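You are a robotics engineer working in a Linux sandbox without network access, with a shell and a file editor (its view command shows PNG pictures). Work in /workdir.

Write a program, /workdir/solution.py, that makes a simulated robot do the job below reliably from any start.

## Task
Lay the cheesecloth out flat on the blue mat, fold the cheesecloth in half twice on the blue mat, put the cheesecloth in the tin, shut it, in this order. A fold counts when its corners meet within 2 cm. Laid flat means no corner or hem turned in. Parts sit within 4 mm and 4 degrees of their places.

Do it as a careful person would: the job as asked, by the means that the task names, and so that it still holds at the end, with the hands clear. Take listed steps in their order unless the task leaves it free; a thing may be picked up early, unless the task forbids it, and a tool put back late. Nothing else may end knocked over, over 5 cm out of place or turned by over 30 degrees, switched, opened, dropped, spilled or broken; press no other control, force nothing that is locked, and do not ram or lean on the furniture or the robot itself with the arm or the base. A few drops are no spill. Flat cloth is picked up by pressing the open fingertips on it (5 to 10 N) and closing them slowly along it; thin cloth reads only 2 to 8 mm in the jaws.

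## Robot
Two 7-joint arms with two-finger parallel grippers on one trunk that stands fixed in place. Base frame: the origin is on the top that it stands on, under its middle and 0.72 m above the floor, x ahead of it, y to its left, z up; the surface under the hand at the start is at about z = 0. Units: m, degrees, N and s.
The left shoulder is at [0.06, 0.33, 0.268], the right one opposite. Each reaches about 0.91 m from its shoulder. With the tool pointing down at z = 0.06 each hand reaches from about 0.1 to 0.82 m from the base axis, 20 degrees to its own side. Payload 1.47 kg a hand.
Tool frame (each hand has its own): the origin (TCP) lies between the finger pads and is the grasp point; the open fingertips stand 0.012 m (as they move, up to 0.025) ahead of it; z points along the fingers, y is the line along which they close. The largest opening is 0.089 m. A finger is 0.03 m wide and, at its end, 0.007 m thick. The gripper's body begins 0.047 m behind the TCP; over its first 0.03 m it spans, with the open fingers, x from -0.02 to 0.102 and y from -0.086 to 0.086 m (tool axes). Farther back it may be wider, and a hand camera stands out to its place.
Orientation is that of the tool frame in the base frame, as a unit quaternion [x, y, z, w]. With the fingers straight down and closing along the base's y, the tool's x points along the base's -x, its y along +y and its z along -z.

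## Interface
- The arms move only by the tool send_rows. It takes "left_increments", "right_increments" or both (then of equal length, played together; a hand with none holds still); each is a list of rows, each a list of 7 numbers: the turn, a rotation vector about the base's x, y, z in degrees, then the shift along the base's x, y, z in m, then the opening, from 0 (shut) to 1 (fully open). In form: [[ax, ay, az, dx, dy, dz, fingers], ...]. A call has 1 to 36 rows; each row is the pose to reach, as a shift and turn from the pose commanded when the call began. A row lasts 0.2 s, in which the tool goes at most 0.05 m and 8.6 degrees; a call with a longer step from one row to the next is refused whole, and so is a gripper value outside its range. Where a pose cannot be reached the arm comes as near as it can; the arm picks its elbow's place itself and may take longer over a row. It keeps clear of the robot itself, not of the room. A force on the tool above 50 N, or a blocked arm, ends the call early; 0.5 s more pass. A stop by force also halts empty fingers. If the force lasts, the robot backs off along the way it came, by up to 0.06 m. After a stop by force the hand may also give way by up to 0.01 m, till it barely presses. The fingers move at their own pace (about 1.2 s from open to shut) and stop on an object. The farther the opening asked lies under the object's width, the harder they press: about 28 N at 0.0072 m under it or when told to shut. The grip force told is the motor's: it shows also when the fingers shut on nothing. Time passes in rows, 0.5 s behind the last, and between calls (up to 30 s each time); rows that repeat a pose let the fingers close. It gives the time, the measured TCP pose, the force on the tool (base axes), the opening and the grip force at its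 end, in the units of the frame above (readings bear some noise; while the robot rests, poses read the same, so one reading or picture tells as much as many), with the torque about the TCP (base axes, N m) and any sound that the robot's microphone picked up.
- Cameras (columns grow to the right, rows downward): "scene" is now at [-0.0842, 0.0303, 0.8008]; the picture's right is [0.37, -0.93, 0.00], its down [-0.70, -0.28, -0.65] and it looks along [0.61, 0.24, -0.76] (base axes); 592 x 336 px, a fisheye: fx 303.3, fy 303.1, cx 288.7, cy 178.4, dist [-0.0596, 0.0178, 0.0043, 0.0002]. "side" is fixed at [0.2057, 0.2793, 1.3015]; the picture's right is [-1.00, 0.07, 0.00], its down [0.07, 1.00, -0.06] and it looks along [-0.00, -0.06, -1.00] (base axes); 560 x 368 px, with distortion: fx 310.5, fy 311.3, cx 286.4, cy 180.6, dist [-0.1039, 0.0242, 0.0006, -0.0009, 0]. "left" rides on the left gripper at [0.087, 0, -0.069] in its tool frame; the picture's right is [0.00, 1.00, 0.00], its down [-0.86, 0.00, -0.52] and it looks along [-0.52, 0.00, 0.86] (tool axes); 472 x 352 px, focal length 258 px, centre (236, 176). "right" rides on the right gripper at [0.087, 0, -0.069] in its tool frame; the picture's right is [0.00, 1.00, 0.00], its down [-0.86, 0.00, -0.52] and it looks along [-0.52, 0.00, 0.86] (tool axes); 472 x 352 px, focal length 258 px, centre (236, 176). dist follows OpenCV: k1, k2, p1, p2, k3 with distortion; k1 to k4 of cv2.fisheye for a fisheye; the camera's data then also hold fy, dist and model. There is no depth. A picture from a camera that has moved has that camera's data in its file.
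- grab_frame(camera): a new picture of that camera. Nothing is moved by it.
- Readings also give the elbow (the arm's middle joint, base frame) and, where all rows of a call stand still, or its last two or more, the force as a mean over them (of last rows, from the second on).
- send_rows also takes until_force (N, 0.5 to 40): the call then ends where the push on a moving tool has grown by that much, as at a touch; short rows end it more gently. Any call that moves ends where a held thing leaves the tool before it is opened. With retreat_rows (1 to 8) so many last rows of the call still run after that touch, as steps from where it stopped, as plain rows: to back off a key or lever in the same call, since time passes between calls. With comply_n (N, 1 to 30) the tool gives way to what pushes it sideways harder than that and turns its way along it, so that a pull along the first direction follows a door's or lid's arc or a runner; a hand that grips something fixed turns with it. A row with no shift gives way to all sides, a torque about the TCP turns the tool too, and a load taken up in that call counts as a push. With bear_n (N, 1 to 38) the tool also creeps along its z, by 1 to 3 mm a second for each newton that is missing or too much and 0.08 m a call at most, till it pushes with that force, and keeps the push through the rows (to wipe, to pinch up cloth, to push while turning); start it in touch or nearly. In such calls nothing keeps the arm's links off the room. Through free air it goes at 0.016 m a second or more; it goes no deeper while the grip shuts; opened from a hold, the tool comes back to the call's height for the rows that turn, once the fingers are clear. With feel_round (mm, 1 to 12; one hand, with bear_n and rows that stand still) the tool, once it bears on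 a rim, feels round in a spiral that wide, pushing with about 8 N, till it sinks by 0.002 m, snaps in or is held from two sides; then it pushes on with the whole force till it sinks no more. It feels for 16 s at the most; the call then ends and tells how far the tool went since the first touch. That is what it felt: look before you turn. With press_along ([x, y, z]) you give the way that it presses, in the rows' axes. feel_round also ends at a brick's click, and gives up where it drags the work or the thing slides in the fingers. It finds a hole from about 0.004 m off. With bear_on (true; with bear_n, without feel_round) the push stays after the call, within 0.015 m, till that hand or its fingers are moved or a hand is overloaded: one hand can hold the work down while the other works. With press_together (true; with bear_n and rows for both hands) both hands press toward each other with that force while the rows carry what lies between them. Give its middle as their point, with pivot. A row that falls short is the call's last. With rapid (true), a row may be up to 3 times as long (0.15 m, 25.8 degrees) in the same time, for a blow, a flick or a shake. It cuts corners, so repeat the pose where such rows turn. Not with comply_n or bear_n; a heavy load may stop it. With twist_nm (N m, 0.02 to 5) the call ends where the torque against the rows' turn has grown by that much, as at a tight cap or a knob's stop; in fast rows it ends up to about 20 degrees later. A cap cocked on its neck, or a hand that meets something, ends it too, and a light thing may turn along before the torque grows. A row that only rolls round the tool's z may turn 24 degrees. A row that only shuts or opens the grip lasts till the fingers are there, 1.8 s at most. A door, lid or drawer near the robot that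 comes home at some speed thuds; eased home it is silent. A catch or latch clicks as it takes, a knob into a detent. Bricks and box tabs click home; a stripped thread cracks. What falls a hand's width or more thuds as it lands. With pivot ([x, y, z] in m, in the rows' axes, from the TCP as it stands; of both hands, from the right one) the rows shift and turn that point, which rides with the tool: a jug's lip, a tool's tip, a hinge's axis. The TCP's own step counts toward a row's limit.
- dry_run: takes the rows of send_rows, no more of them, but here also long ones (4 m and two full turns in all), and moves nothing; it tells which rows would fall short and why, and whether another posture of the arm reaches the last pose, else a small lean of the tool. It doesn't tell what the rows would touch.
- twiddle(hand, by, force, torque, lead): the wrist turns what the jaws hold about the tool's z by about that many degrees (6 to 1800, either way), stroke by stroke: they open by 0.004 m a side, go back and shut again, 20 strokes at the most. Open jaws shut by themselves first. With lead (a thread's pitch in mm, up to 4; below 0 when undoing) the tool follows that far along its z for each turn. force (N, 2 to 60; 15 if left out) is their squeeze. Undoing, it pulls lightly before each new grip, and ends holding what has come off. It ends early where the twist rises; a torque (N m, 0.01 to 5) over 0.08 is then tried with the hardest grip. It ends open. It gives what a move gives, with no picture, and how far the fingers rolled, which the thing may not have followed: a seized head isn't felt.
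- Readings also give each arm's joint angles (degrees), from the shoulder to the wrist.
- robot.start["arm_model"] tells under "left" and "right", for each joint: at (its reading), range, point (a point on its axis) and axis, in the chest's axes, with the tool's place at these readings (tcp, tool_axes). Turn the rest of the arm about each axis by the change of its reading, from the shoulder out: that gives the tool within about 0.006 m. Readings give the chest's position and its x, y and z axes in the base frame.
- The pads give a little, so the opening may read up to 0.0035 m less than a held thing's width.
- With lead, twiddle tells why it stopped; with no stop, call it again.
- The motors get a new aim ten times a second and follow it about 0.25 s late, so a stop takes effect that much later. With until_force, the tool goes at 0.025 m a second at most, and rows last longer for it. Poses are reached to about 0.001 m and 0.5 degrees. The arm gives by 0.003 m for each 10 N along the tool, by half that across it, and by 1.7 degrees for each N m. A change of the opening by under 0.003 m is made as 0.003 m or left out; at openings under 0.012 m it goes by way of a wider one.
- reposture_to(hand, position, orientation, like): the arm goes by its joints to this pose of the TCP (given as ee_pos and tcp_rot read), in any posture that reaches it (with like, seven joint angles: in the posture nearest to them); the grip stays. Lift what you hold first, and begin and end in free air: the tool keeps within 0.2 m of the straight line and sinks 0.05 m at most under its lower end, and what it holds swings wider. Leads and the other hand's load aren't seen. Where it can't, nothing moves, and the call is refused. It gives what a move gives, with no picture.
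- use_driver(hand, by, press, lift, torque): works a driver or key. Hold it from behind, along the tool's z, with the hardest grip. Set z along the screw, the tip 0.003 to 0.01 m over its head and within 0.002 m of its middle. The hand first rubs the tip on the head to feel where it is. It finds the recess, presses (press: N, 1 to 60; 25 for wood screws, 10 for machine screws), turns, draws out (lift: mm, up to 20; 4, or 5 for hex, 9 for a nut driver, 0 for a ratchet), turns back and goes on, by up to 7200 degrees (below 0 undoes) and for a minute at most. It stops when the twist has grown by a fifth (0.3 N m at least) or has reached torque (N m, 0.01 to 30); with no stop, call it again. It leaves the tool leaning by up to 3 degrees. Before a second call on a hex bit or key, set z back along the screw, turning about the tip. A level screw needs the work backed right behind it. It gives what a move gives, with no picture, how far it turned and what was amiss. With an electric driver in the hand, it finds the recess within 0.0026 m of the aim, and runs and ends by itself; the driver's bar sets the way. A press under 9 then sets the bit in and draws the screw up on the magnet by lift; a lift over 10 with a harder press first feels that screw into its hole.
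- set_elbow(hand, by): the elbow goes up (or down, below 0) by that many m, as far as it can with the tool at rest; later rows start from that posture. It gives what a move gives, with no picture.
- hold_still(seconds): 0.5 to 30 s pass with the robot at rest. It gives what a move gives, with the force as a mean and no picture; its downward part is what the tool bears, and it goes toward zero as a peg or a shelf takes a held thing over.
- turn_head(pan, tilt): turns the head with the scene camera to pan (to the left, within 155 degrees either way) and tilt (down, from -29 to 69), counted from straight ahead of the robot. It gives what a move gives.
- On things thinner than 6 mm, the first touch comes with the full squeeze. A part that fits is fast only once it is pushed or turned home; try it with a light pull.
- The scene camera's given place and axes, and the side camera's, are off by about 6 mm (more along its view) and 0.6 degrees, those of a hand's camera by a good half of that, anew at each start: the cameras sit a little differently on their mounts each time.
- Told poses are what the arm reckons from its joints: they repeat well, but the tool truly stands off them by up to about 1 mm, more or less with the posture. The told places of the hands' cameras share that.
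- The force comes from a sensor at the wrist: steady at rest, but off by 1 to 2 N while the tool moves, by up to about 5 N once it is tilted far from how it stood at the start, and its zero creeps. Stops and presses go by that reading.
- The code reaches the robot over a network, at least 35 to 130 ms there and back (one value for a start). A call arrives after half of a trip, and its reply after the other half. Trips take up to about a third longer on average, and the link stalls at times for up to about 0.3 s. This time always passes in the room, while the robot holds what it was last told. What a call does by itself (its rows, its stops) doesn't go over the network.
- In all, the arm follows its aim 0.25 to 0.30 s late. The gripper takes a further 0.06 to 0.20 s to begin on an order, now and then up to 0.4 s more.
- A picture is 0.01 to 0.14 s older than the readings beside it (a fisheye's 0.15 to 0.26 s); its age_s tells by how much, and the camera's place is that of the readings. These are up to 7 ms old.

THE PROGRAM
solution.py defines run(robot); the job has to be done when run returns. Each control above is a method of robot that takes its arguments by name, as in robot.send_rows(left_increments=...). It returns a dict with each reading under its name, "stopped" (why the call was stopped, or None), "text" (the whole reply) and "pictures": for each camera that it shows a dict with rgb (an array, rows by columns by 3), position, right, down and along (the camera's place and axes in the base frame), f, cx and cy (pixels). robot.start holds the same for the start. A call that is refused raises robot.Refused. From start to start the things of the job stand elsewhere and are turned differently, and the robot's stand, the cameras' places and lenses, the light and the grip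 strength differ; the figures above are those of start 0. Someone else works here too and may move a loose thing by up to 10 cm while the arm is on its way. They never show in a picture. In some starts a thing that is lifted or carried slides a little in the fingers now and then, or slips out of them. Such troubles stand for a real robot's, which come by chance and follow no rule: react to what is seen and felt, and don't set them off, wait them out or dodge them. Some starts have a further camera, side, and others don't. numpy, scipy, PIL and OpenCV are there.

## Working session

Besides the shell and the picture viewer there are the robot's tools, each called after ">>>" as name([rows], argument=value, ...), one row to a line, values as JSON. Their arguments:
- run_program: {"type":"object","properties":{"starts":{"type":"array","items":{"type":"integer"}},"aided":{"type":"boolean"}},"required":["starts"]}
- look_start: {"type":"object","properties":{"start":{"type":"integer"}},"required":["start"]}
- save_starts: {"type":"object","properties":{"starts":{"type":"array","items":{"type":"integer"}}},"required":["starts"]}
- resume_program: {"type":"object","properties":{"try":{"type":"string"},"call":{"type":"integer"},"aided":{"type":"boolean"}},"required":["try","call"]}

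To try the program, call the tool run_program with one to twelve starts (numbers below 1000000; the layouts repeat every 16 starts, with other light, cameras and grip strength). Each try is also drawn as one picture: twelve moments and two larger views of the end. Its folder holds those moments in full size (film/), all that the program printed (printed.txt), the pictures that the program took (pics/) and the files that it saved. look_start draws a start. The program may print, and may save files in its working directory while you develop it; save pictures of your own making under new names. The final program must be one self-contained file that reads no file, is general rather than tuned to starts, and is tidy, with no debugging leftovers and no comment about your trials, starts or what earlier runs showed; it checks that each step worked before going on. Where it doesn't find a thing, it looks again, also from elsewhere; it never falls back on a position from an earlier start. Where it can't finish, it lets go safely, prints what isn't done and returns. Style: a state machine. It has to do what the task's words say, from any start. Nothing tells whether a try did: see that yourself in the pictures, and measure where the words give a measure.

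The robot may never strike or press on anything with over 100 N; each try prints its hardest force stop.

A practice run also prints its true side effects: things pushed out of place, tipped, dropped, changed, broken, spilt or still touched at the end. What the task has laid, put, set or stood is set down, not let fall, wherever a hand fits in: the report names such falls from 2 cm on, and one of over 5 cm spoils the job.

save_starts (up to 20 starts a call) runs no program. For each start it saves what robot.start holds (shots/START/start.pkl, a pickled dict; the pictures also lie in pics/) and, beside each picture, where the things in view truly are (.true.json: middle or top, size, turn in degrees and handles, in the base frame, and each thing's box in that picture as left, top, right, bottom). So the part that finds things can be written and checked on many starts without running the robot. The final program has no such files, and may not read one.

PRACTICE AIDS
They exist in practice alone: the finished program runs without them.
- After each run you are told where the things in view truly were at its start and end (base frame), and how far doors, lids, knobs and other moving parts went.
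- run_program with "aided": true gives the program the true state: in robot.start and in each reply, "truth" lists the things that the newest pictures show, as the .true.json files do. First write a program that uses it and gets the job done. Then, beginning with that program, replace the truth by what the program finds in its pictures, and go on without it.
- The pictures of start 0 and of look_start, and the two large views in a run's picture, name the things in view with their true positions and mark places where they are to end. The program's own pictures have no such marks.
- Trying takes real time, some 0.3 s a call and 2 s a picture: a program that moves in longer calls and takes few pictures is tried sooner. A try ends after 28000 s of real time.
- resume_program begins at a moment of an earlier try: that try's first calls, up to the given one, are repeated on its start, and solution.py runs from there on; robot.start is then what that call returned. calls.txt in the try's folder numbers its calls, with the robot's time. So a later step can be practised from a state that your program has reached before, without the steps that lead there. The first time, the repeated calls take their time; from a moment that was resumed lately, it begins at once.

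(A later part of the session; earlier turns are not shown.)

View /workdir/pics/m.png

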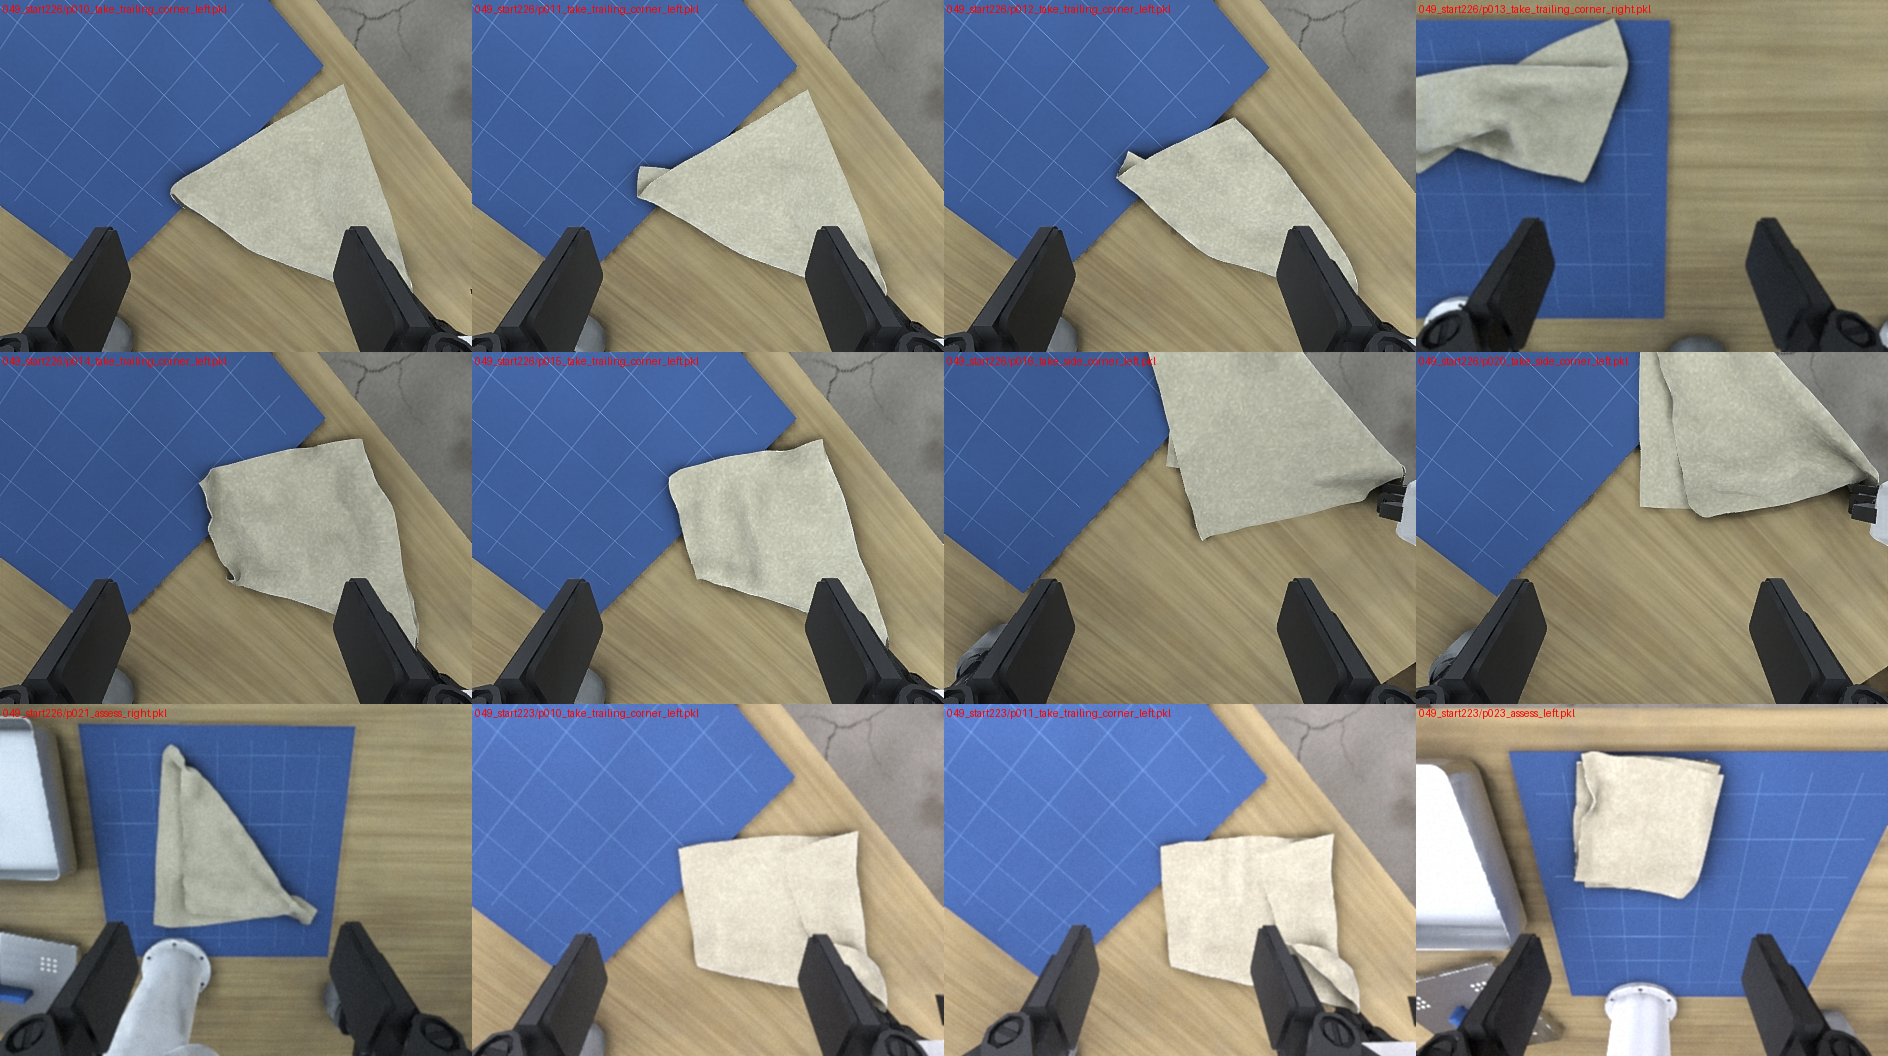

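```bash
cd /workdir; grep -B4 "blocked" runs/049_start223/moves.txt | cut -c1-260; for d in 221 223 225 227 228 229 232; do echo "=== $d"; grep -E "^RES (folded|stowed|strip)|^PRINT|== (lay|mend|fold|stow|take_heap|halve)|assess own|crease|span|pinch" runs/049_start$d/log.txt | awk '/PRINT assess: the cloth does not/{p=1} p' | sed -E -e 's/hand \[[^]]*\] \[[^]]* (0\.[0-9]+) *\]/z\1/' -e 's/ g 0.*//' -e 's/^RES //' -e 's/, /,/g' -e 's/ \(stage.*//' | cut -c1-135 | tr '\n' ';' | sed -e 's/;     / /g' -e 's/;/\n/g' | head -34; done
```

```text
493.8 +2.7 reposture_to reposture<go<look<find_cloth<assess | r [0.2883 0.2364 0.3065] -180 [15. -0.] g88.7 J[73, 23, 2, 72, -15, 81, 76] F[-0.2, -0.1, 0.4]
493.8 +0.0 grab_frame picture<camera<look<find_cloth<assess
496.5 +2.7 reposture_to reposture<go<park<mend | r [ 0.4001 -0.4205  0.1997] -180 [0. 0.] g88.7 J[-14, -23, -1, 140, 0, 63, -14] F[-0.4, 0.0, 0.0]
498.7 +2.2 reposture_to reposture<hover<knead<mend | l [0.1503 0.2863 0.0946] -176 [-31.  16.] g88.7 J[26, -31, 0, 165, 0, 80, 30] F[0.4, -0.9, 0.2]
499.8 +1.1 send_rows move<hover<knead<mend | l [0.1497 0.2857 0.0746] -176 [-31.   7.] g33.2 J[23, -32, -5, 169, 1, 75, 23] F[0.3, -1.2, 0.1] left hand out of reach, approached as far as the arm can: row 3 (row 3: the arm would meet the robot's body; short by 
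=== 221
PRINT assess: the cloth does not lie as it should
310.3 pic 23 assess own [[0.452,0.274,0.004],[0.459,0.271,0.006],[0.459,0.284,0.018],[0.438,0.263,0.009]] open 0.26 top 0.024 crease 0.004 blunt 0.015
310.3 == take_heap pinch {'right': 0.0059}
PRINT take_trailing_corner: the cloth has not opened out
347.9 pic 25 assess own [[0.362,-0.351,0.001],[0.355,-0.354,0.006],[0.364,-0.362,0.007],[0.362,-0.323,0.014]] open 0.26 top 0.023
347.9 == take_heap pinch {'right': 0.0053}
PRINT take_trailing_corner: the cloth has not opened out
389.1 pic 27 assess own [[0.378,-0.179,0.001],[0.37,-0.177,0.003],[0.341,-0.161,0.019],[0.346,-0.193,0.018]] open 0.25 top 0.028
389.1 == take_heap pinch {'right': 0.0044}
PRINT take_trailing_corner: the cloth has not opened out
426.6 pic 29 assess own [[0.297,-0.247,0.001],[0.342,-0.311,0.001],[0.339,-0.339,0.001],[0.347,-0.329,0.012]] open 0.27 top 0.036
426.6 == take_heap pinch {'right': 0.0035} pinch {'left': 0.0033} span 0.309 pinch {'left': 0.0} pinch {'left': 0.0029} span 0.316 pinch {'left': 0.0029} span 0.292 pinch {'right': 0.0029} span 0.365
590.5 == halve pinch {'left': 0.0029}
616.3 == lay span 0.213
640.9 pic 36 assess own [[0.153,-0.023,0.007],[0.15,0.263,0.004],[0.437,0.286,0.007],[0.442,0.002,0.004]] open 0.96 top 0.016 crease 0.000 blunt 0.018
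640.9 == mend
661.0 pic 37 assess own [[0.161,-0.028,0.007],[0.15,0.261,0.004],[0.442,0.284,0.007],[0.454,-0.008,0.004]] open 0.98 top 0.013 crease 0.008 blunt 0.012
661.0 == fold_once pinch {'left': 0.0033,'right': 0.0029} span 0.281
701.3 pic 38 assess own [[0.442,-0.029,0.004],[0.414,0.264,0.013],[0.449,0.267,0.004],[0.446,-0.021,0.004]] open 0.49 top 0.021 crease 0.000 blunt 0.011
strip z0.004 [[-28,293,9],[7,296,0],[4,8,0]] 2D 296 3D 296
701.3 == fold_twice
folded z0.014 [[-36,-7,-8],[2,3,-10],[-1,3,-3]] 2D 39 3D 39
747.0 pic 42 assess own [[0.452,0.267,0.014],[0.416,0.26,0.006],[0.454,0.27,0.004],[0.451,0.27,0.011]] open 0.26 top 0.022 crease 0.000 blunt 0.014 crease 0.000 blunt 0.014
747.0 == stow
stowed z0.008 [[-45,-63,-3],[-15,3,-3],[-13,0,0]] 2D 77 3D 77
PRINT check_stowed: the packet does not lie folded in the tin
PRINT ['check_stowed'] 2314
=== 223
PRINT assess: the cloth does not lie as it should
314.4 pic 24 assess own [[0.443,0.383,0.004],[0.464,0.374,0.022],[0.456,0.382,0.014],[0.454,0.377,0.004]] open 0.25 top 0.03 crease 0.000 blunt 0.016
314.4 == take_heap pinch {'left': 0.0027} pinch {'right': 0.0024} span 0.354
355.1 == halve
PRINT take_side_corner: the cloth has not opened out
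378.4 pic 27 assess own [[0.3,0.035,0.001],[0.45,0.174,0.004],[0.303,-0.066,0.001],[0.453,-0.188,0.019]] open 0.5 top 0.026
379.9 pic 28 assess own [[0.3,0.035,0.001],[0.45,0.174,0.004],[0.303,-0.066,0.001],[0.453,-0.188,0.019]] open 0.5 top 0.026
379.9 == take_heap pinch {'right': 0.0027} pinch {'left': 0.0027} span 0.379
420.1 == halve pinch {'left': 0.0041}
445.0 == lay span 0.202
466.6 pic 31 assess own [[0.431,0.397,0.006],[0.172,0.355,0.004],[0.156,0.086,0.004],[0.444,0.103,0.004]] open 0.96 top 0.02 crease 0.007 blunt 0.040
466.6 == mend
493.8 pic 32 assess own [[0.426,0.402,0.006],[0.167,0.356,0.004],[0.154,0.086,0.004],[0.444,0.108,0.004]] open 0.97 top 0.018 crease 0.000 blunt 0.042
493.8 == mend
PRINT mend: stopped in row 3 (left hand): the arm was blocked (arm near the robot's body)
 the commanded pose is now the measured one
PRINT ['mend'] 1613
=== 225
PRINT assess: the cloth does not lie as it should
218.6 pic 19 assess own [[0.392,0.38,0.004],[0.397,0.377,0.004],[0.397,0.38,0.011],[0.397,0.376,0.012]] open 0.27 top 0.025 crease 0.000 blunt 0.015
218.6 == take_heap pinch {'left': 0.003} pinch {'right': 0.003} span 0.362
261.6 == halve pinch {'left': 0.003}
286.4 == lay span 0.213
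315.3 pic 22 assess own [[0.42,0.157,0.006],[0.128,0.145,0.004],[0.12,0.437,0.004],[0.411,0.45,0.004]] open 0.99 top 0.011
316.3 pic 23 assess own [[0.42,0.157,0.006],[0.128,0.145,0.004],[0.12,0.437,0.004],[0.411,0.45,0.004]] open 0.99 top 0.011 crease 0.000 blunt 0.013
316.3 == fold_once pinch {'left': 0.003,'right': 0.003} span 0.273
354.4 pic 24 assess own [[0.397,0.084,0.007],[0.39,0.083,0.004],[0.382,0.38,0.004],[0.397,0.377,0.005]] open 0.51 top 0.027 crease 0.000 blunt 0.010
strip z0.007 [[-7,-1,-3],[-15,296,-3],[0,293,-2]] 2D 297 3D 297
354.4 == fold_twice
folded z0.005 [[-3,-8,7],[-12,2,-1],[2,-5,-1]] 2D 16 3D 16
397.8 pic 28 assess own [[0.407,0.375,0.005],[0.404,0.367,0.012],[0.395,0.377,0.004],[0.409,0.37,0.004]] open 0.26 top 0.023 crease 0.007 blunt 0.012 crease 0.007 blunt 0.012
397.8 == stow
stowed z0.009 [[-2,-11,1],[-3,-12,-4],[-1,-1,-2]] 2D 12 3D 13 crease 0.001 blunt 0.010
PRINT ['check_stowed'] 1316
=== 227
PRINT assess: the cloth does not lie as it should
242.9 pic 21 assess own [[0.442,0.423,0.004],[0.453,0.42,0.004],[0.458,0.445,0.012],[0.462,0.426,0.019]] open 0.27 top 0.021
242.9 == take_heap pinch {'left': 0.0029} pinch {'right': 0.0029} span 0.382
287.8 == halve pinch {'left': 0.0032}
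314.6 == lay span 0.213
338.4 pic 24 assess own [[0.443,0.092,0.006],[0.158,0.083,0.004],[0.145,0.367,0.004],[0.438,0.382,0.01]] open 0.97 top 0.014 crease 0.000 blunt 0.011
338.4 == fold_once pinch {'left': 0.0026,'right': 0.0029} span 0.267
377.2 pic 25 assess own [[0.445,0.09,0.007],[0.435,0.087,0.004],[0.435,0.384,0.004],[0.448,0.379,0.011]] open 0.51 top 0.02 crease 0.000 blunt 0.010
strip z0.007 [[-10,-3,-3],[-10,294,-3],[3,289,4]] 2D 297 3D 297
377.2 == fold_twice
folded z0.009 [[-14,-22,14],[-17,-22,-5],[-5,-25,-5]] 2D 28 3D 30
419.1 pic 29 assess own [[0.463,0.418,0.009],[0.449,0.396,0.023],[0.446,0.396,0.004],[0.458,0.393,0.004]] open 0.27 top 0.028 crease 0.014 blunt 0.013 crease 0.014 blunt 0.013
PRINT assess: the cloth does not lie as it should
420.5 pic 30 assess own [[0.463,0.418,0.009],[0.449,0.396,0.023],[0.446,0.396,0.004],[0.458,0.393,0.004]] open 0.27 top 0.028 crease 0.019 blunt 0.015
420.5 == take_heap pinch {'left': 0.0048}
PRINT take_trailing_corner: the cloth has not opened out
PRINT ['take_trailing_corner'] 1370
=== 228
PRINT assess: the cloth does not lie as it should
350.1 pic 31 assess own [[0.456,0.389,0.004],[0.458,0.39,0.006],[0.465,0.396,0.009],[0.455,0.389,0.028]] open 0.25 top 0.029
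350.1 == take_heap pinch {'left': 0.0052} pinch {'right': 0.0036} span 0.248 pinch {'left': 0.0028} span 0.273 pinch {'right': 0.0028} span 0.357
451.2 == halve pinch {'left': 0.0024}
471.9 == lay span 0.197
492.3 pic 36 assess own [[0.473,0.134,0.004],[0.205,0.095,0.014],[0.197,0.377,0.004],[0.481,0.365,0.007]] open 0.89 top 0.022
492.3 == mend
513.0 pic 37 assess own [[0.473,0.13,0.004],[0.211,0.093,0.013],[0.197,0.377,0.004],[0.485,0.363,0.008]] open 0.88 top 0.024
513.0 == mend
533.7 pic 38 assess own [[0.481,0.12,0.004],[0.213,0.09,0.011],[0.206,0.373,0.004],[0.493,0.357,0.009]] open 0.89 top 0.024
533.7 == mend
555.1 pic 39 assess own [[0.477,0.12,0.004],[0.207,0.091,0.011],[0.205,0.372,0.004],[0.493,0.356,0.009]] open 0.89 top 0.02
555.1 == mend
576.0 pic 40 assess own [[0.492,0.105,0.004],[0.217,0.081,0.012],[0.219,0.363,0.004],[0.506,0.342,0.009]] open 0.89 top 0.021
PRINT assess: the cloth does not lie as it should
PRINT ['assess'] 1822
=== 229
PRINT assess: the cloth does not lie as it should
216.0 pic 19 assess own [[0.463,0.381,0.004],[0.469,0.379,0.006],[0.47,0.379,0.017],[0.461,0.364,0.01]] open 0.26 top 0.03 crease 0.037 blunt 0.014
216.0 == take_heap pinch {'left': 0.0037} pinch {'right': 0.0031} span 0.243 pinch {'left': 0.0027} span 0.284 pinch {'right': 0.0} pinch {'right': 0.0} pinch {'right': 0.0}
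PRINT take_trailing_corner: the corner was missed
355.1 pic 25 assess own [[0.39,0.181,0.004],[0.45,0.02,0.015],[0.382,0.173,0.004],[0.368,0.393,0.006]] open 0.57 top 0.033
359.2 pic 26 assess own [[0.39,0.181,0.004],[0.45,0.02,0.015],[0.382,0.173,0.004],[0.368,0.393,0.006]] open 0.57 top 0.033
359.2 == take_heap pinch {'left': 0.0027} pinch {'right': 0.0024} span 0.356
401.1 == halve pinch {'left': 0.0037}
426.8 == lay span 0.197
449.1 pic 29 assess own [[0.477,0.063,0.011],[0.23,0.089,0.018],[0.202,0.36,0.004],[0.493,0.351,0.01]] open 0.94 top 0.026 crease 0.027 blunt 0.034
449.1 == mend
469.3 pic 30 assess own [[0.444,0.032,0.01],[0.2,0.07,0.019],[0.182,0.342,0.004],[0.473,0.314,0.01]] open 0.94 top 0.019
PRINT assess: the cloth does not lie as it should
PRINT ['assess'] 1524
=== 232
PRINT assess: the cloth does not lie as it should
257.1 pic 20 assess own [[0.453,0.388,0.004],[0.459,0.387,0.006],[0.458,0.386,0.013],[0.456,0.374,0.009]] open 0.26 top 0.025 crease 0.013 blunt 0.016
257.1 == take_heap pinch {'left': 0.0027} pinch {'right': 0.0027} span 0.366
300.2 == halve pinch {'left': 0.0027}
324.9 == lay span 0.214
348.2 pic 23 assess own [[0.445,0.096,0.009],[0.151,0.081,0.004],[0.153,0.345,0.004],[0.43,0.388,0.005]] open 0.97 top 0.017 crease 0.000 blunt 0.020
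348.2 == mend
370.6 pic 24 assess own [[0.429,0.109,0.008],[0.137,0.095,0.004],[0.141,0.377,0.004],[0.414,0.399,0.005]] open 0.96 top 0.017
371.6 pic 25 assess own [[0.429,0.109,0.008],[0.137,0.095,0.004],[0.141,0.377,0.004],[0.414,0.399,0.005]] open 0.96 top 0.017 crease 0.000 blunt 0.018
371.6 == mend
398.9 pic 26 assess own [[0.427,0.113,0.009],[0.133,0.096,0.004],[0.128,0.379,0.007],[0.408,0.403,0.005]] open 0.96 top 0.015
400.6 pic 27 assess own [[0.427,0.113,0.009],[0.133,0.096,0.004],[0.128,0.379,0.007],[0.408,0.403,0.005]] open 0.96 top 0.015 crease 0.008 blunt 0.014
400.6 == mend
419.3 pic 28 assess own [[0.428,0.105,0.008],[0.134,0.091,0.004],[0.128,0.38,0.009],[0.41,0.395,0.005]] open 0.97 top 0.013
420.4 pic 29 assess own [[0.428,0.105,0.008],[0.134,0.091,0.004],[0.128,0.38,0.009],[0.41,0.395,0.005]] open 0.97 top 0.013 crease 0.000 blunt 0.010
420.4 == fold_once pinch {'left': 0.0027,'right': 0.0027} span 0.269
460.3 pic 30 assess own [[0.446,0.089,0.009],[0.442,0.087,0.004],[0.436,0.383,0.006],[0.445,0.381,0.008]] open 0.52 top 0.019 crease 0.000 blunt 0.009
strip z0.009 [[-4,-2,-5],[-10,294,-3],[-1,292,-1]] 2D 296 3D 296
460.3 == fold_twice
folded z0.004 [[-4,-36,27],[-25,1,2],[-17,2,0]] 2D 43 3D 49
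506.5 pic 34 assess own [[0.464,0.441,0.004],[0.46,0.405,0.031],[0.439,0.442,0.006],[0.447,0.443,0.004]] open 0.26 top 0.031
PRINT assess: the cloth does not lie as it should
PRINT ['assess'] 1447
```

```bash
cd /workdir; ls; wc -l src/*.py; cat build.sh; cat src/a_geo.py src/b_body.py
```

```text
build.sh
dev
pics
runs
shots
solution.py
src
src_011
src_018
src_020
src_029
src_034
src_036
src_040
src_042
src_048
start0
   155 src/a_geo.py
   221 src/b_body.py
   462 src/c_see.py
   713 src/d_job.py
    67 src/x1.py
    47 src/x10.py
    81 src/x11.py
    31 src/x12.py
    20 src/x13.py
    19 src/x14.py
    56 src/x15.py
    68 src/x16.py
    15 src/x17.py
    18 src/x18.py
    18 src/x19.py
   110 src/x2.py
    67 src/x20.py
    17 src/x21.py
    95 src/x3.py
     6 src/x4.py
    47 src/x5.py
    30 src/x6.py
     6 src/x7.py
    41 src/x8.py
    42 src/x9.py
    71 src/z_dev.py
     9 src/z_exp.py
    18 src/z_resume.py
  2550 total
cat src/a_geo.py src/b_body.py src/c_see.py src/d_job.py src/z_dev.py src/$1.py > solution.py
"""Lays a cheesecloth flat on the mat, folds it twice, puts it in the tin and shuts the tin."""
import math
from contextlib import suppress
from dataclasses import dataclass, replace

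import cv2
import numpy as np
from scipy import ndimage, optimize
from scipy.spatial.transform import Rotation

HANDS = ('left', 'right')
OTHER = {'left': 'right', 'right': 'left'}
SHOULDER = {'left': np.array([0.06, 0.33]), 'right': np.array([0.06, -0.33])}
JAW = 0.0887                                # widest opening
TIPS = 0.025                                # from the TCP to the shut fingertips
EYE = np.array([0.087, 0.0, -0.069])        # the hand camera in the tool frame
MOUNT_PLAY = np.array([0.003, 0.003, 0.004, 0.006, 0.006, 0.006])     # how far off its mount may be, m and rad
HAND_BALLS = np.array([[0, -0.035, -0.06, 0.033], [0, 0.035, -0.06, 0.033], [0, 0, -0.11, 0.045], [0.075, 0, -0.08, 0.033],
                       [0.045, 0, -0.12, 0.025], [0, 0, -0.17, 0.043], [0, 0, -0.24, 0.048]])      # x, y, z, radius
UP = np.array([0.0, 0.0, 1.0])
FINGERS_DOWN = Rotation.from_quat([0, 1, 0, 0])

MAT_TOP = 0.003
CLOTH_SIDE = 0.298
TIN_SIDE, TIN_RIM = 0.216, 0.05
LID_SIDE, LID_TOP, LID_SHUT = 0.224, 0.019, 0.056       # its top on the table and on the tin


class Setback(Exception):
    """A step did not go as planned; the job looks again and goes on from what it sees."""


# ---------------------------------------------------------------- geometry

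def unit(degrees):
    return np.array([math.cos(math.radians(degrees)), math.sin(math.radians(degrees))])


def heading(v):
    return math.degrees(math.atan2(v[1], v[0]))


def wrap(degrees, period=360):
    return (degrees + period / 2) % period - period / 2


def length(v):
    return float(np.linalg.norm(v))


def direction(v):
    return v / length(v)


def cross(a, b):
    return a[..., 0] * b[..., 1] - a[..., 1] * b[..., 0]


def azimuth(hand, point):
    return heading(np.asarray(point)[:2] - SHOULDER[hand])


def relief(hand, point, way=None):
    """The lean that eases the arm: fingertips inward at a point near the shoulder, outward at a far one.
    With way, the lean keeps to that line."""
    outward = unit(azimuth(hand, point))
    if way is not None:
        outward = way * math.copysign(1, way @ outward)
    return outward if length(np.asarray(point)[:2] - SHOULDER[hand]) > 0.45 else -outward


def wrist_yaw(hand, point, yaw):
    """The same yaw, counted within the range that the wrist has at that point."""
    middle = azimuth(hand, point) - 180
    return middle + wrap(yaw - middle)


class Pose:
    """A tool pose. The jaws close along yaw + 90 and the camera stands toward yaw + 180.
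    lean is a level vector that says where the fingertips point; its length is in degrees."""

    def __init__(self, pos, yaw, lean=(0, 0)):
        self.pos, self.yaw, self.lean = np.array(pos, float), float(yaw), np.array(lean, float)
        self.rot = Rotation.from_rotvec([self.lean[1], -self.lean[0], 0], degrees=True) \
            * Rotation.from_euler('z', self.yaw, degrees=True) * FINGERS_DOWN

    @classmethod
    def placing(cls, tool_point, place, yaw, lean=(0, 0)):
        """The pose that brings a point of the tool to a place."""
        pose = cls(place, yaw, lean)
        return pose.moved(-pose.rot.apply(tool_point))

    @classmethod
    def tips_at(cls, place, yaw, lean=(0, 0)):
        return cls.placing([0, 0, TIPS], place, yaw, lean)

    @property
    def tips(self):
        return self.pos + self.rot.apply([0, 0, TIPS])

    def moved(self, shift):
        return Pose(self.pos + shift, self.yaw, self.lean)

    def toward(self, other, share):
        return Pose(self.pos + (other.pos - self.pos) * share, self.yaw + (other.yaw - self.yaw) * share,
                    self.lean + (other.lean - self.lean) * share)

    def angle_to(self, other):
        return math.degrees((other.rot * self.rot.inv()).magnitude())

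    def room_to(self, other):
        """The space between two hands at these poses."""
        mine, theirs = (pose.pos + pose.rot.apply(HAND_BALLS[:, :3]) for pose in (self, other))
        return (np.linalg.norm(mine[:, None] - theirs, axis=2) - HAND_BALLS[:, 3:] - HAND_BALLS[:, 3]).min()


class ArmModel:
    """Foresees the joint angles and the elbow's place, which the robot picks by itself."""

    def __init__(self, hand, model, chest):
        self.hand, self.zero = hand, np.radians(model['at'])
        self.points, self.tcp = np.array(model['point']) + chest, np.array(model['tcp']) + chest
        self.axes = np.array([direction(np.array(axis)) for axis in model['axis']])
        self.tool = np.array(model['tool_axes']).T

    def forward(self, joints):
        """The TCP, the tool's axes, and a point on and the axis of each joint."""
        turn, shift, points, axes = np.eye(3), np.zeros(3), [], []
        for point, axis, angle in zip(self.points, self.axes, joints - self.zero):
            points.append(turn @ point + shift)
            axes.append(turn @ axis)
            step = cv2.Rodrigues(axis * angle)[0]
            turn, shift = turn @ step, shift + turn @ (point - step @ point)
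        return turn @ self.tcp + shift, turn @ self.tool, np.array(points), np.array(axes)

    def solve(self, joints, pose, steps, movable=1.0):
        """The joints (degrees) that reach the pose with the least change, the elbow, and what error is left."""
        joints, goal = np.radians(joints), pose.rot.as_matrix()
        for _ in range(steps):
            tcp, tool, points, axes = self.forward(joints)
            error = np.r_[pose.pos - tcp, 0.3 * cv2.Rodrigues(goal @ tool.T)[0].ravel()]
            if length(error) < 5e-4:
                break
            jacobian = np.vstack([np.cross(axes, tcp - points).T, 0.3 * axes.T]) * movable
            change = jacobian.T @ np.linalg.solve(jacobian @ jacobian.T + 1e-5 * np.eye(6), error)
            joints = joints + change / max(1, length(change) / 0.6)
        return np.degrees(joints), points[3], length(error)

    def upright(self, pose):
        """The posture for a pose that has the elbow straight above the line from shoulder to wrist."""
        side = -1 if self.hand == 'left' else 1
        bearing = azimuth(self.hand, pose.pos - pose.rot.apply([0, 0, 0.25]))
        guess = [side * bearing, 0, 0, 120, 0, 60, -side * (pose.yaw - bearing + 180)]
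        return self.solve(guess, pose, 14, np.array([1, 1, 0, 1, 1, 1, 1]))


# ---------------------------------------------------------------- the arms

class Body:
    """Moves the arms. It keeps them from stretching fully, winding up, or backing an elbow into the room."""
    ROW = 0.2

    def __init__(self, robot):
        self.robot, self.now = robot, dict(robot.start)
        chest = np.array(robot.start['chest position'])
        self.model = {h: ArmModel(h, robot.start['arm_model'][h], chest) for h in HANDS}
        self.grip = {h: min(1.0, self.gap(h) / JAW) for h in HANDS}
        self.elbow_limit = -0.05

    def gap(self, hand):
        return self.now[hand + '_finger_gap']

    def joints(self, hand):
        return self.now[hand + '_joint angles']

    def pose(self, hand):
        pos, rot = np.array(self.now[hand + '_ee_pos']), Rotation.from_quat(self.now[hand + '_tcp_rot'])
        z = rot.apply([0, 0, 1])
        lean = unit(heading(z)) * math.degrees(math.atan2(length(z[:2]), -z[2]))
        yaw = heading((Rotation.from_rotvec([-lean[1], lean[0], 0], degrees=True) * rot).apply([-1, 0, 0]))
        wound = azimuth(hand, pos) - 180 + self.joints(hand)[6] * (1 if hand == 'left' else -1)
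        return Pose(pos, wound + wrap(yaw - wound), lean)

    def call(self, control, **arguments):
        try:
            reply = getattr(self.robot, control)(**arguments)
        except self.robot.Refused as refusal:
            raise Setback(f'{control} was refused: {refusal}') from None
        self.now.update(reply)
        return reply

    def picture(self, camera):
        return self.call('grab_frame', camera=camera)['pictures'][camera]

    def sound(self, posture, spare=0.0):
        """Whether a posture keeps within the limits; spare (0 to 1) asks for room beyond them."""
        joints, elbow, error = posture
        return (error < 0.004 and 20 + 30 * spare < joints[3] < 178 - 8 * spare and abs(joints[6]) < 174 - 4 * spare
                and elbow[0] > max(self.elbow_limit + 0.04, -0.04) * spare + self.elbow_limit * (1 - spare))

    def easy(self, hand, pose, spare=1.0):
        return (pose.pos + pose.rot.apply(EYE))[0] > self.elbow_limit and self.sound(self.model[hand].upright(pose), spare)

    def eased(self, hand, place, yaw, way=None, lean=(0, 0), spare=1.0):
        """The fingertips at a place, the tool leaning no more than the arm needs: along way, or else radially."""
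        for more in range(0, 50, 5):
            pose = Pose.tips_at(place, yaw, lean + more * relief(hand, place, way))
            if self.easy(hand, pose, spare):
                return pose
        raise Setback(f'the {hand} hand does not reach {np.round(place, 2)}')

    def route(self, goals, speed, turn):
        """Rows for each hand through its poses; the hands pass their poses together."""
        goals = {h: g if isinstance(g, list) else [g] for h, g in goals.items()}
        last, rows = {h: self.pose(h) for h in goals}, {h: [] for h in goals}
        for i in range(max(map(len, goals.values()))):
            ahead = {h: g[min(i, len(g) - 1)] for h, g in goals.items()}
            seconds = max(max(length(ahead[h].pos - last[h].pos) / speed,
                              math.hypot(ahead[h].yaw - last[h].yaw, length(ahead[h].lean - last[h].lean)) / turn)
                          for h in goals)
            count = max(1, math.ceil(seconds / self.ROW - 0.01))
            for h in goals:
                rows[h] += [last[h].toward(ahead[h], k / count) for k in range(1, count + 1)]
            last = ahead
        return rows

    def passable(self, hand, rows):
        joints = self.joints(hand)
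        for pose in rows:
            posture = self.model[hand].solve(joints, pose, 4)
            joints = posture[0]
            if not self.sound(posture):
                return False
        return True

    def apart(self, rows):
        """Whether the hands keep clear of each other."""
        here = {hand: self.pose(hand) for hand in HANDS}
        count = len(next(iter(rows.values())))
        least = min(0.012, here['left'].room_to(here['right']) - 0.002)
        return all(left.room_to(right) > least for left, right in zip(*(rows.get(h, [here[h]] * count) for h in HANDS)))

    def relieved(self, hand, rows):
        """The same path of the fingertips, the tool leaning by as much more as the arm needs to pass."""
        rise = np.minimum(1, 3 * np.arange(1, len(rows) + 1) / len(rows))
        for more in range(0, 35, 5):
            for shares in (np.minimum(rise, np.r_[rise[-2::-1], 0]), rise):
                leaning = [Pose.tips_at(pose.tips, pose.yaw, pose.lean + more * share * relief(hand, pose.tips))
                           for pose, share in zip(rows, shares)]
                if self.passable(hand, leaning):
                    return leaning
        return rows

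    def play(self, rows, grips=None, **options):
        """Sends the rows, in as many calls as it takes. grips gives each hand's opening, one for all rows or one each."""
        count = len(next(iter(rows.values())))
        grips = {h: np.broadcast_to((grips or {}).get(h, self.grip[h]), count) for h in rows}
        done = 0
        while done < count:
            starts = {h: self.pose(h) for h in rows}
            end = min(count, done + 36)
            end = next((i for i in range(done + 1, end) if any(abs(rows[h][i].yaw - starts[h].yaw) > 150 for h in rows)), end)
            increments = {h + '_increments': [[*(pose.rot * starts[h].rot.inv()).as_rotvec(degrees=True).tolist(),
                                               *(pose.pos - starts[h].pos).tolist(), float(grip)]
                                              for pose, grip in zip(rows[h][done:end], grips[h][done:end])] for h in rows}
            self.grip.update({h: float(grips[h][end - 1]) for h in rows})
            reply = self.call('send_rows', **increments, **options)
            if reply['stopped']:
                break
            done = end
        return reply

    def move(self, goals, speed=0.22, turn=38, grips=None, wait=0, may_lean=False, **options):
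        """Moves the hands along straight lines. With a stop asked for in options, tells whether that stop came."""
        rows = self.route(goals, speed, turn)
        if may_lean:
            rows = self.route({h: self.relieved(h, poses) for h, poses in rows.items()}, min(0.24, 1.5 * speed), turn)
        for hand, poses in rows.items():
            if not self.passable(hand, poses):
                raise Setback(f'the {hand} arm cannot go straight to {poses[-1].pos.round(2)}')
            poses += poses[-1:] * wait
        if not self.apart(rows):
            raise Setback('the hands would come too near each other')
        stopped = self.play(rows, grips, **options)['stopped']
        if stopped and 'left the tool' in stopped and all(self.grip[hand] > 0 for hand in rows):
            return self.move(goals, speed, turn, grips, wait, may_lean, **options)     # open jaws have merely come off the cloth
        if stopped and not options:
            raise Setback(stopped)
        if not options:
            self.arrive({hand: poses[-1] for hand, poses in rows.items()})
        return bool(stopped)

    def arrive(self, ends):
        """Makes good what a move has left undone, as it does after a press."""
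        def short():
            return {hand: pose for hand, pose in ends.items() if length(pose.pos - self.pose(hand).pos) > 0.012}

        if short():
            self.play(self.route(short(), 0.1, 38))
        for hand, pose in short().items():
            raise Setback(f'the {hand} hand fell short of {pose.pos.round(2)}')

    def direct(self, hand, poses):
        """Whether the hand had best go through the poses in straight lines, rather than take a new posture."""
        here, rows = self.pose(hand), self.route({hand: poses}, 0.22, 38)
        return (length(poses[0].pos - here.pos) < 0.35 and abs(poses[0].yaw - here.yaw) < 65 and abs(self.joints(hand)[2]) < 25
                and self.passable(hand, rows[hand]) and self.apart(rows))

    def reposture(self, hand, pose):
        """Goes to a pose by the joints. Where the robot finds no such way, it goes in straight lines, first up and ahead."""
        posture = self.model[hand].upright(pose)
        if not self.sound(posture):
            raise Setback(f'the {hand} hand does not reach {pose.pos.round(2)}')
        try:
            self.call('reposture_to', hand=hand, position=pose.pos.tolist(), orientation=pose.rot.as_quat().tolist(),
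                      like=posture[0].tolist())
        except Setback:
            here = self.pose(hand)
            self.move({hand: [self.eased(hand, np.maximum(here.tips, [0.3, -1, 0.18]), here.yaw), pose]}, may_lean=True)

    def go(self, hand, pose):
        """Takes an empty hand to a pose, from free air to free air, and opens it."""
        if self.direct(hand, [pose]):
            self.move({hand: pose}, grips={hand: 1.0})
            return
        self.reposture(hand, pose)
        if self.grip[hand] < 0.95:
            self.set_grips({hand: 1.0})

    def hover(self, poses, opening, height=0.05):
        """Brings empty hands to that height over their poses."""
        for hand, pose in poses.items():
            if not self.direct(hand, [pose.moved(height * UP), pose]):
                self.reposture(hand, self.eased(hand, pose.tips + (height + 0.04) * UP, pose.yaw))
        self.move({h: pose.moved(height * UP) for h, pose in poses.items()}, grips=dict.fromkeys(poses, opening))

    def close_together(self):
        return length(self.pose('left').tips - self.pose('right').tips) < 0.19

    def withdraw(self, hands):
        """Lifts open hands clear: away from their own arm's foot where they are close to it, and the right one away from the left."""
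        if self.close_together():
            self.move({hand: self.pose(hand).moved(0.05 * UP) for hand in hands})
            if 'right' in hands:
                self.move({'right': self.pose('right').moved([0, -0.2, 0.04])}, may_lean=True)
            return
        goals = {}
        for hand in hands:
            here = self.pose(hand)
            away = np.r_[unit(azimuth(hand, here.tips)), 0] * max(0, 0.16 - length(here.tips[:2] - SHOULDER[hand]))
            goals[hand] = [here.moved(0.035 * UP + 0.3 * away), self.eased(hand, here.tips + 0.09 * UP + away, here.yaw)]
        self.move(goals, may_lean=True)

    def park(self, hand):
        pose = Pose.tips_at([0.38, 0.56, 0.2], -150) if hand == 'left' else Pose.tips_at([0.40, -0.42, 0.2], -180)
        if length(pose.pos - self.pose(hand).pos) > 0.02:
            self.go(hand, pose)

    def set_grips(self, grips):
        self.call('send_rows', **{h + '_increments': [[0] * 6 + [grip]] for h, grip in grips.items()})
        self.grip.update(grips)

    def view_pose(self, hand, point, height, yaws=None):
        """An easy pose from which the hand's camera, that high up, has the point in the part of its picture above the fingers."""
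        here, options = self.pose(hand), []
        for yaw in yaws if yaws is not None else [here.yaw, *range(-360, 0, 45)]:
            yaw = wrist_yaw(hand, point, yaw)
            for lean in (15, 0, 30, -15):
                eye = np.r_[point[:2] - unit(yaw) * height * math.tan(math.radians(22 - lean)), height]
                pose = Pose.placing(EYE, eye, yaw, -unit(yaw) * lean)
                options.append((abs(yaw - here.yaw) + 3 * abs(lean - 12) + 200 * length(pose.pos - here.pos), pose))
        for _, pose in sorted(options, key=lambda option: option[0]):
            if self.easy(hand, pose):
                return pose
        raise Setback(f'the {hand} camera cannot be brought over {np.round(point, 2)}')
```

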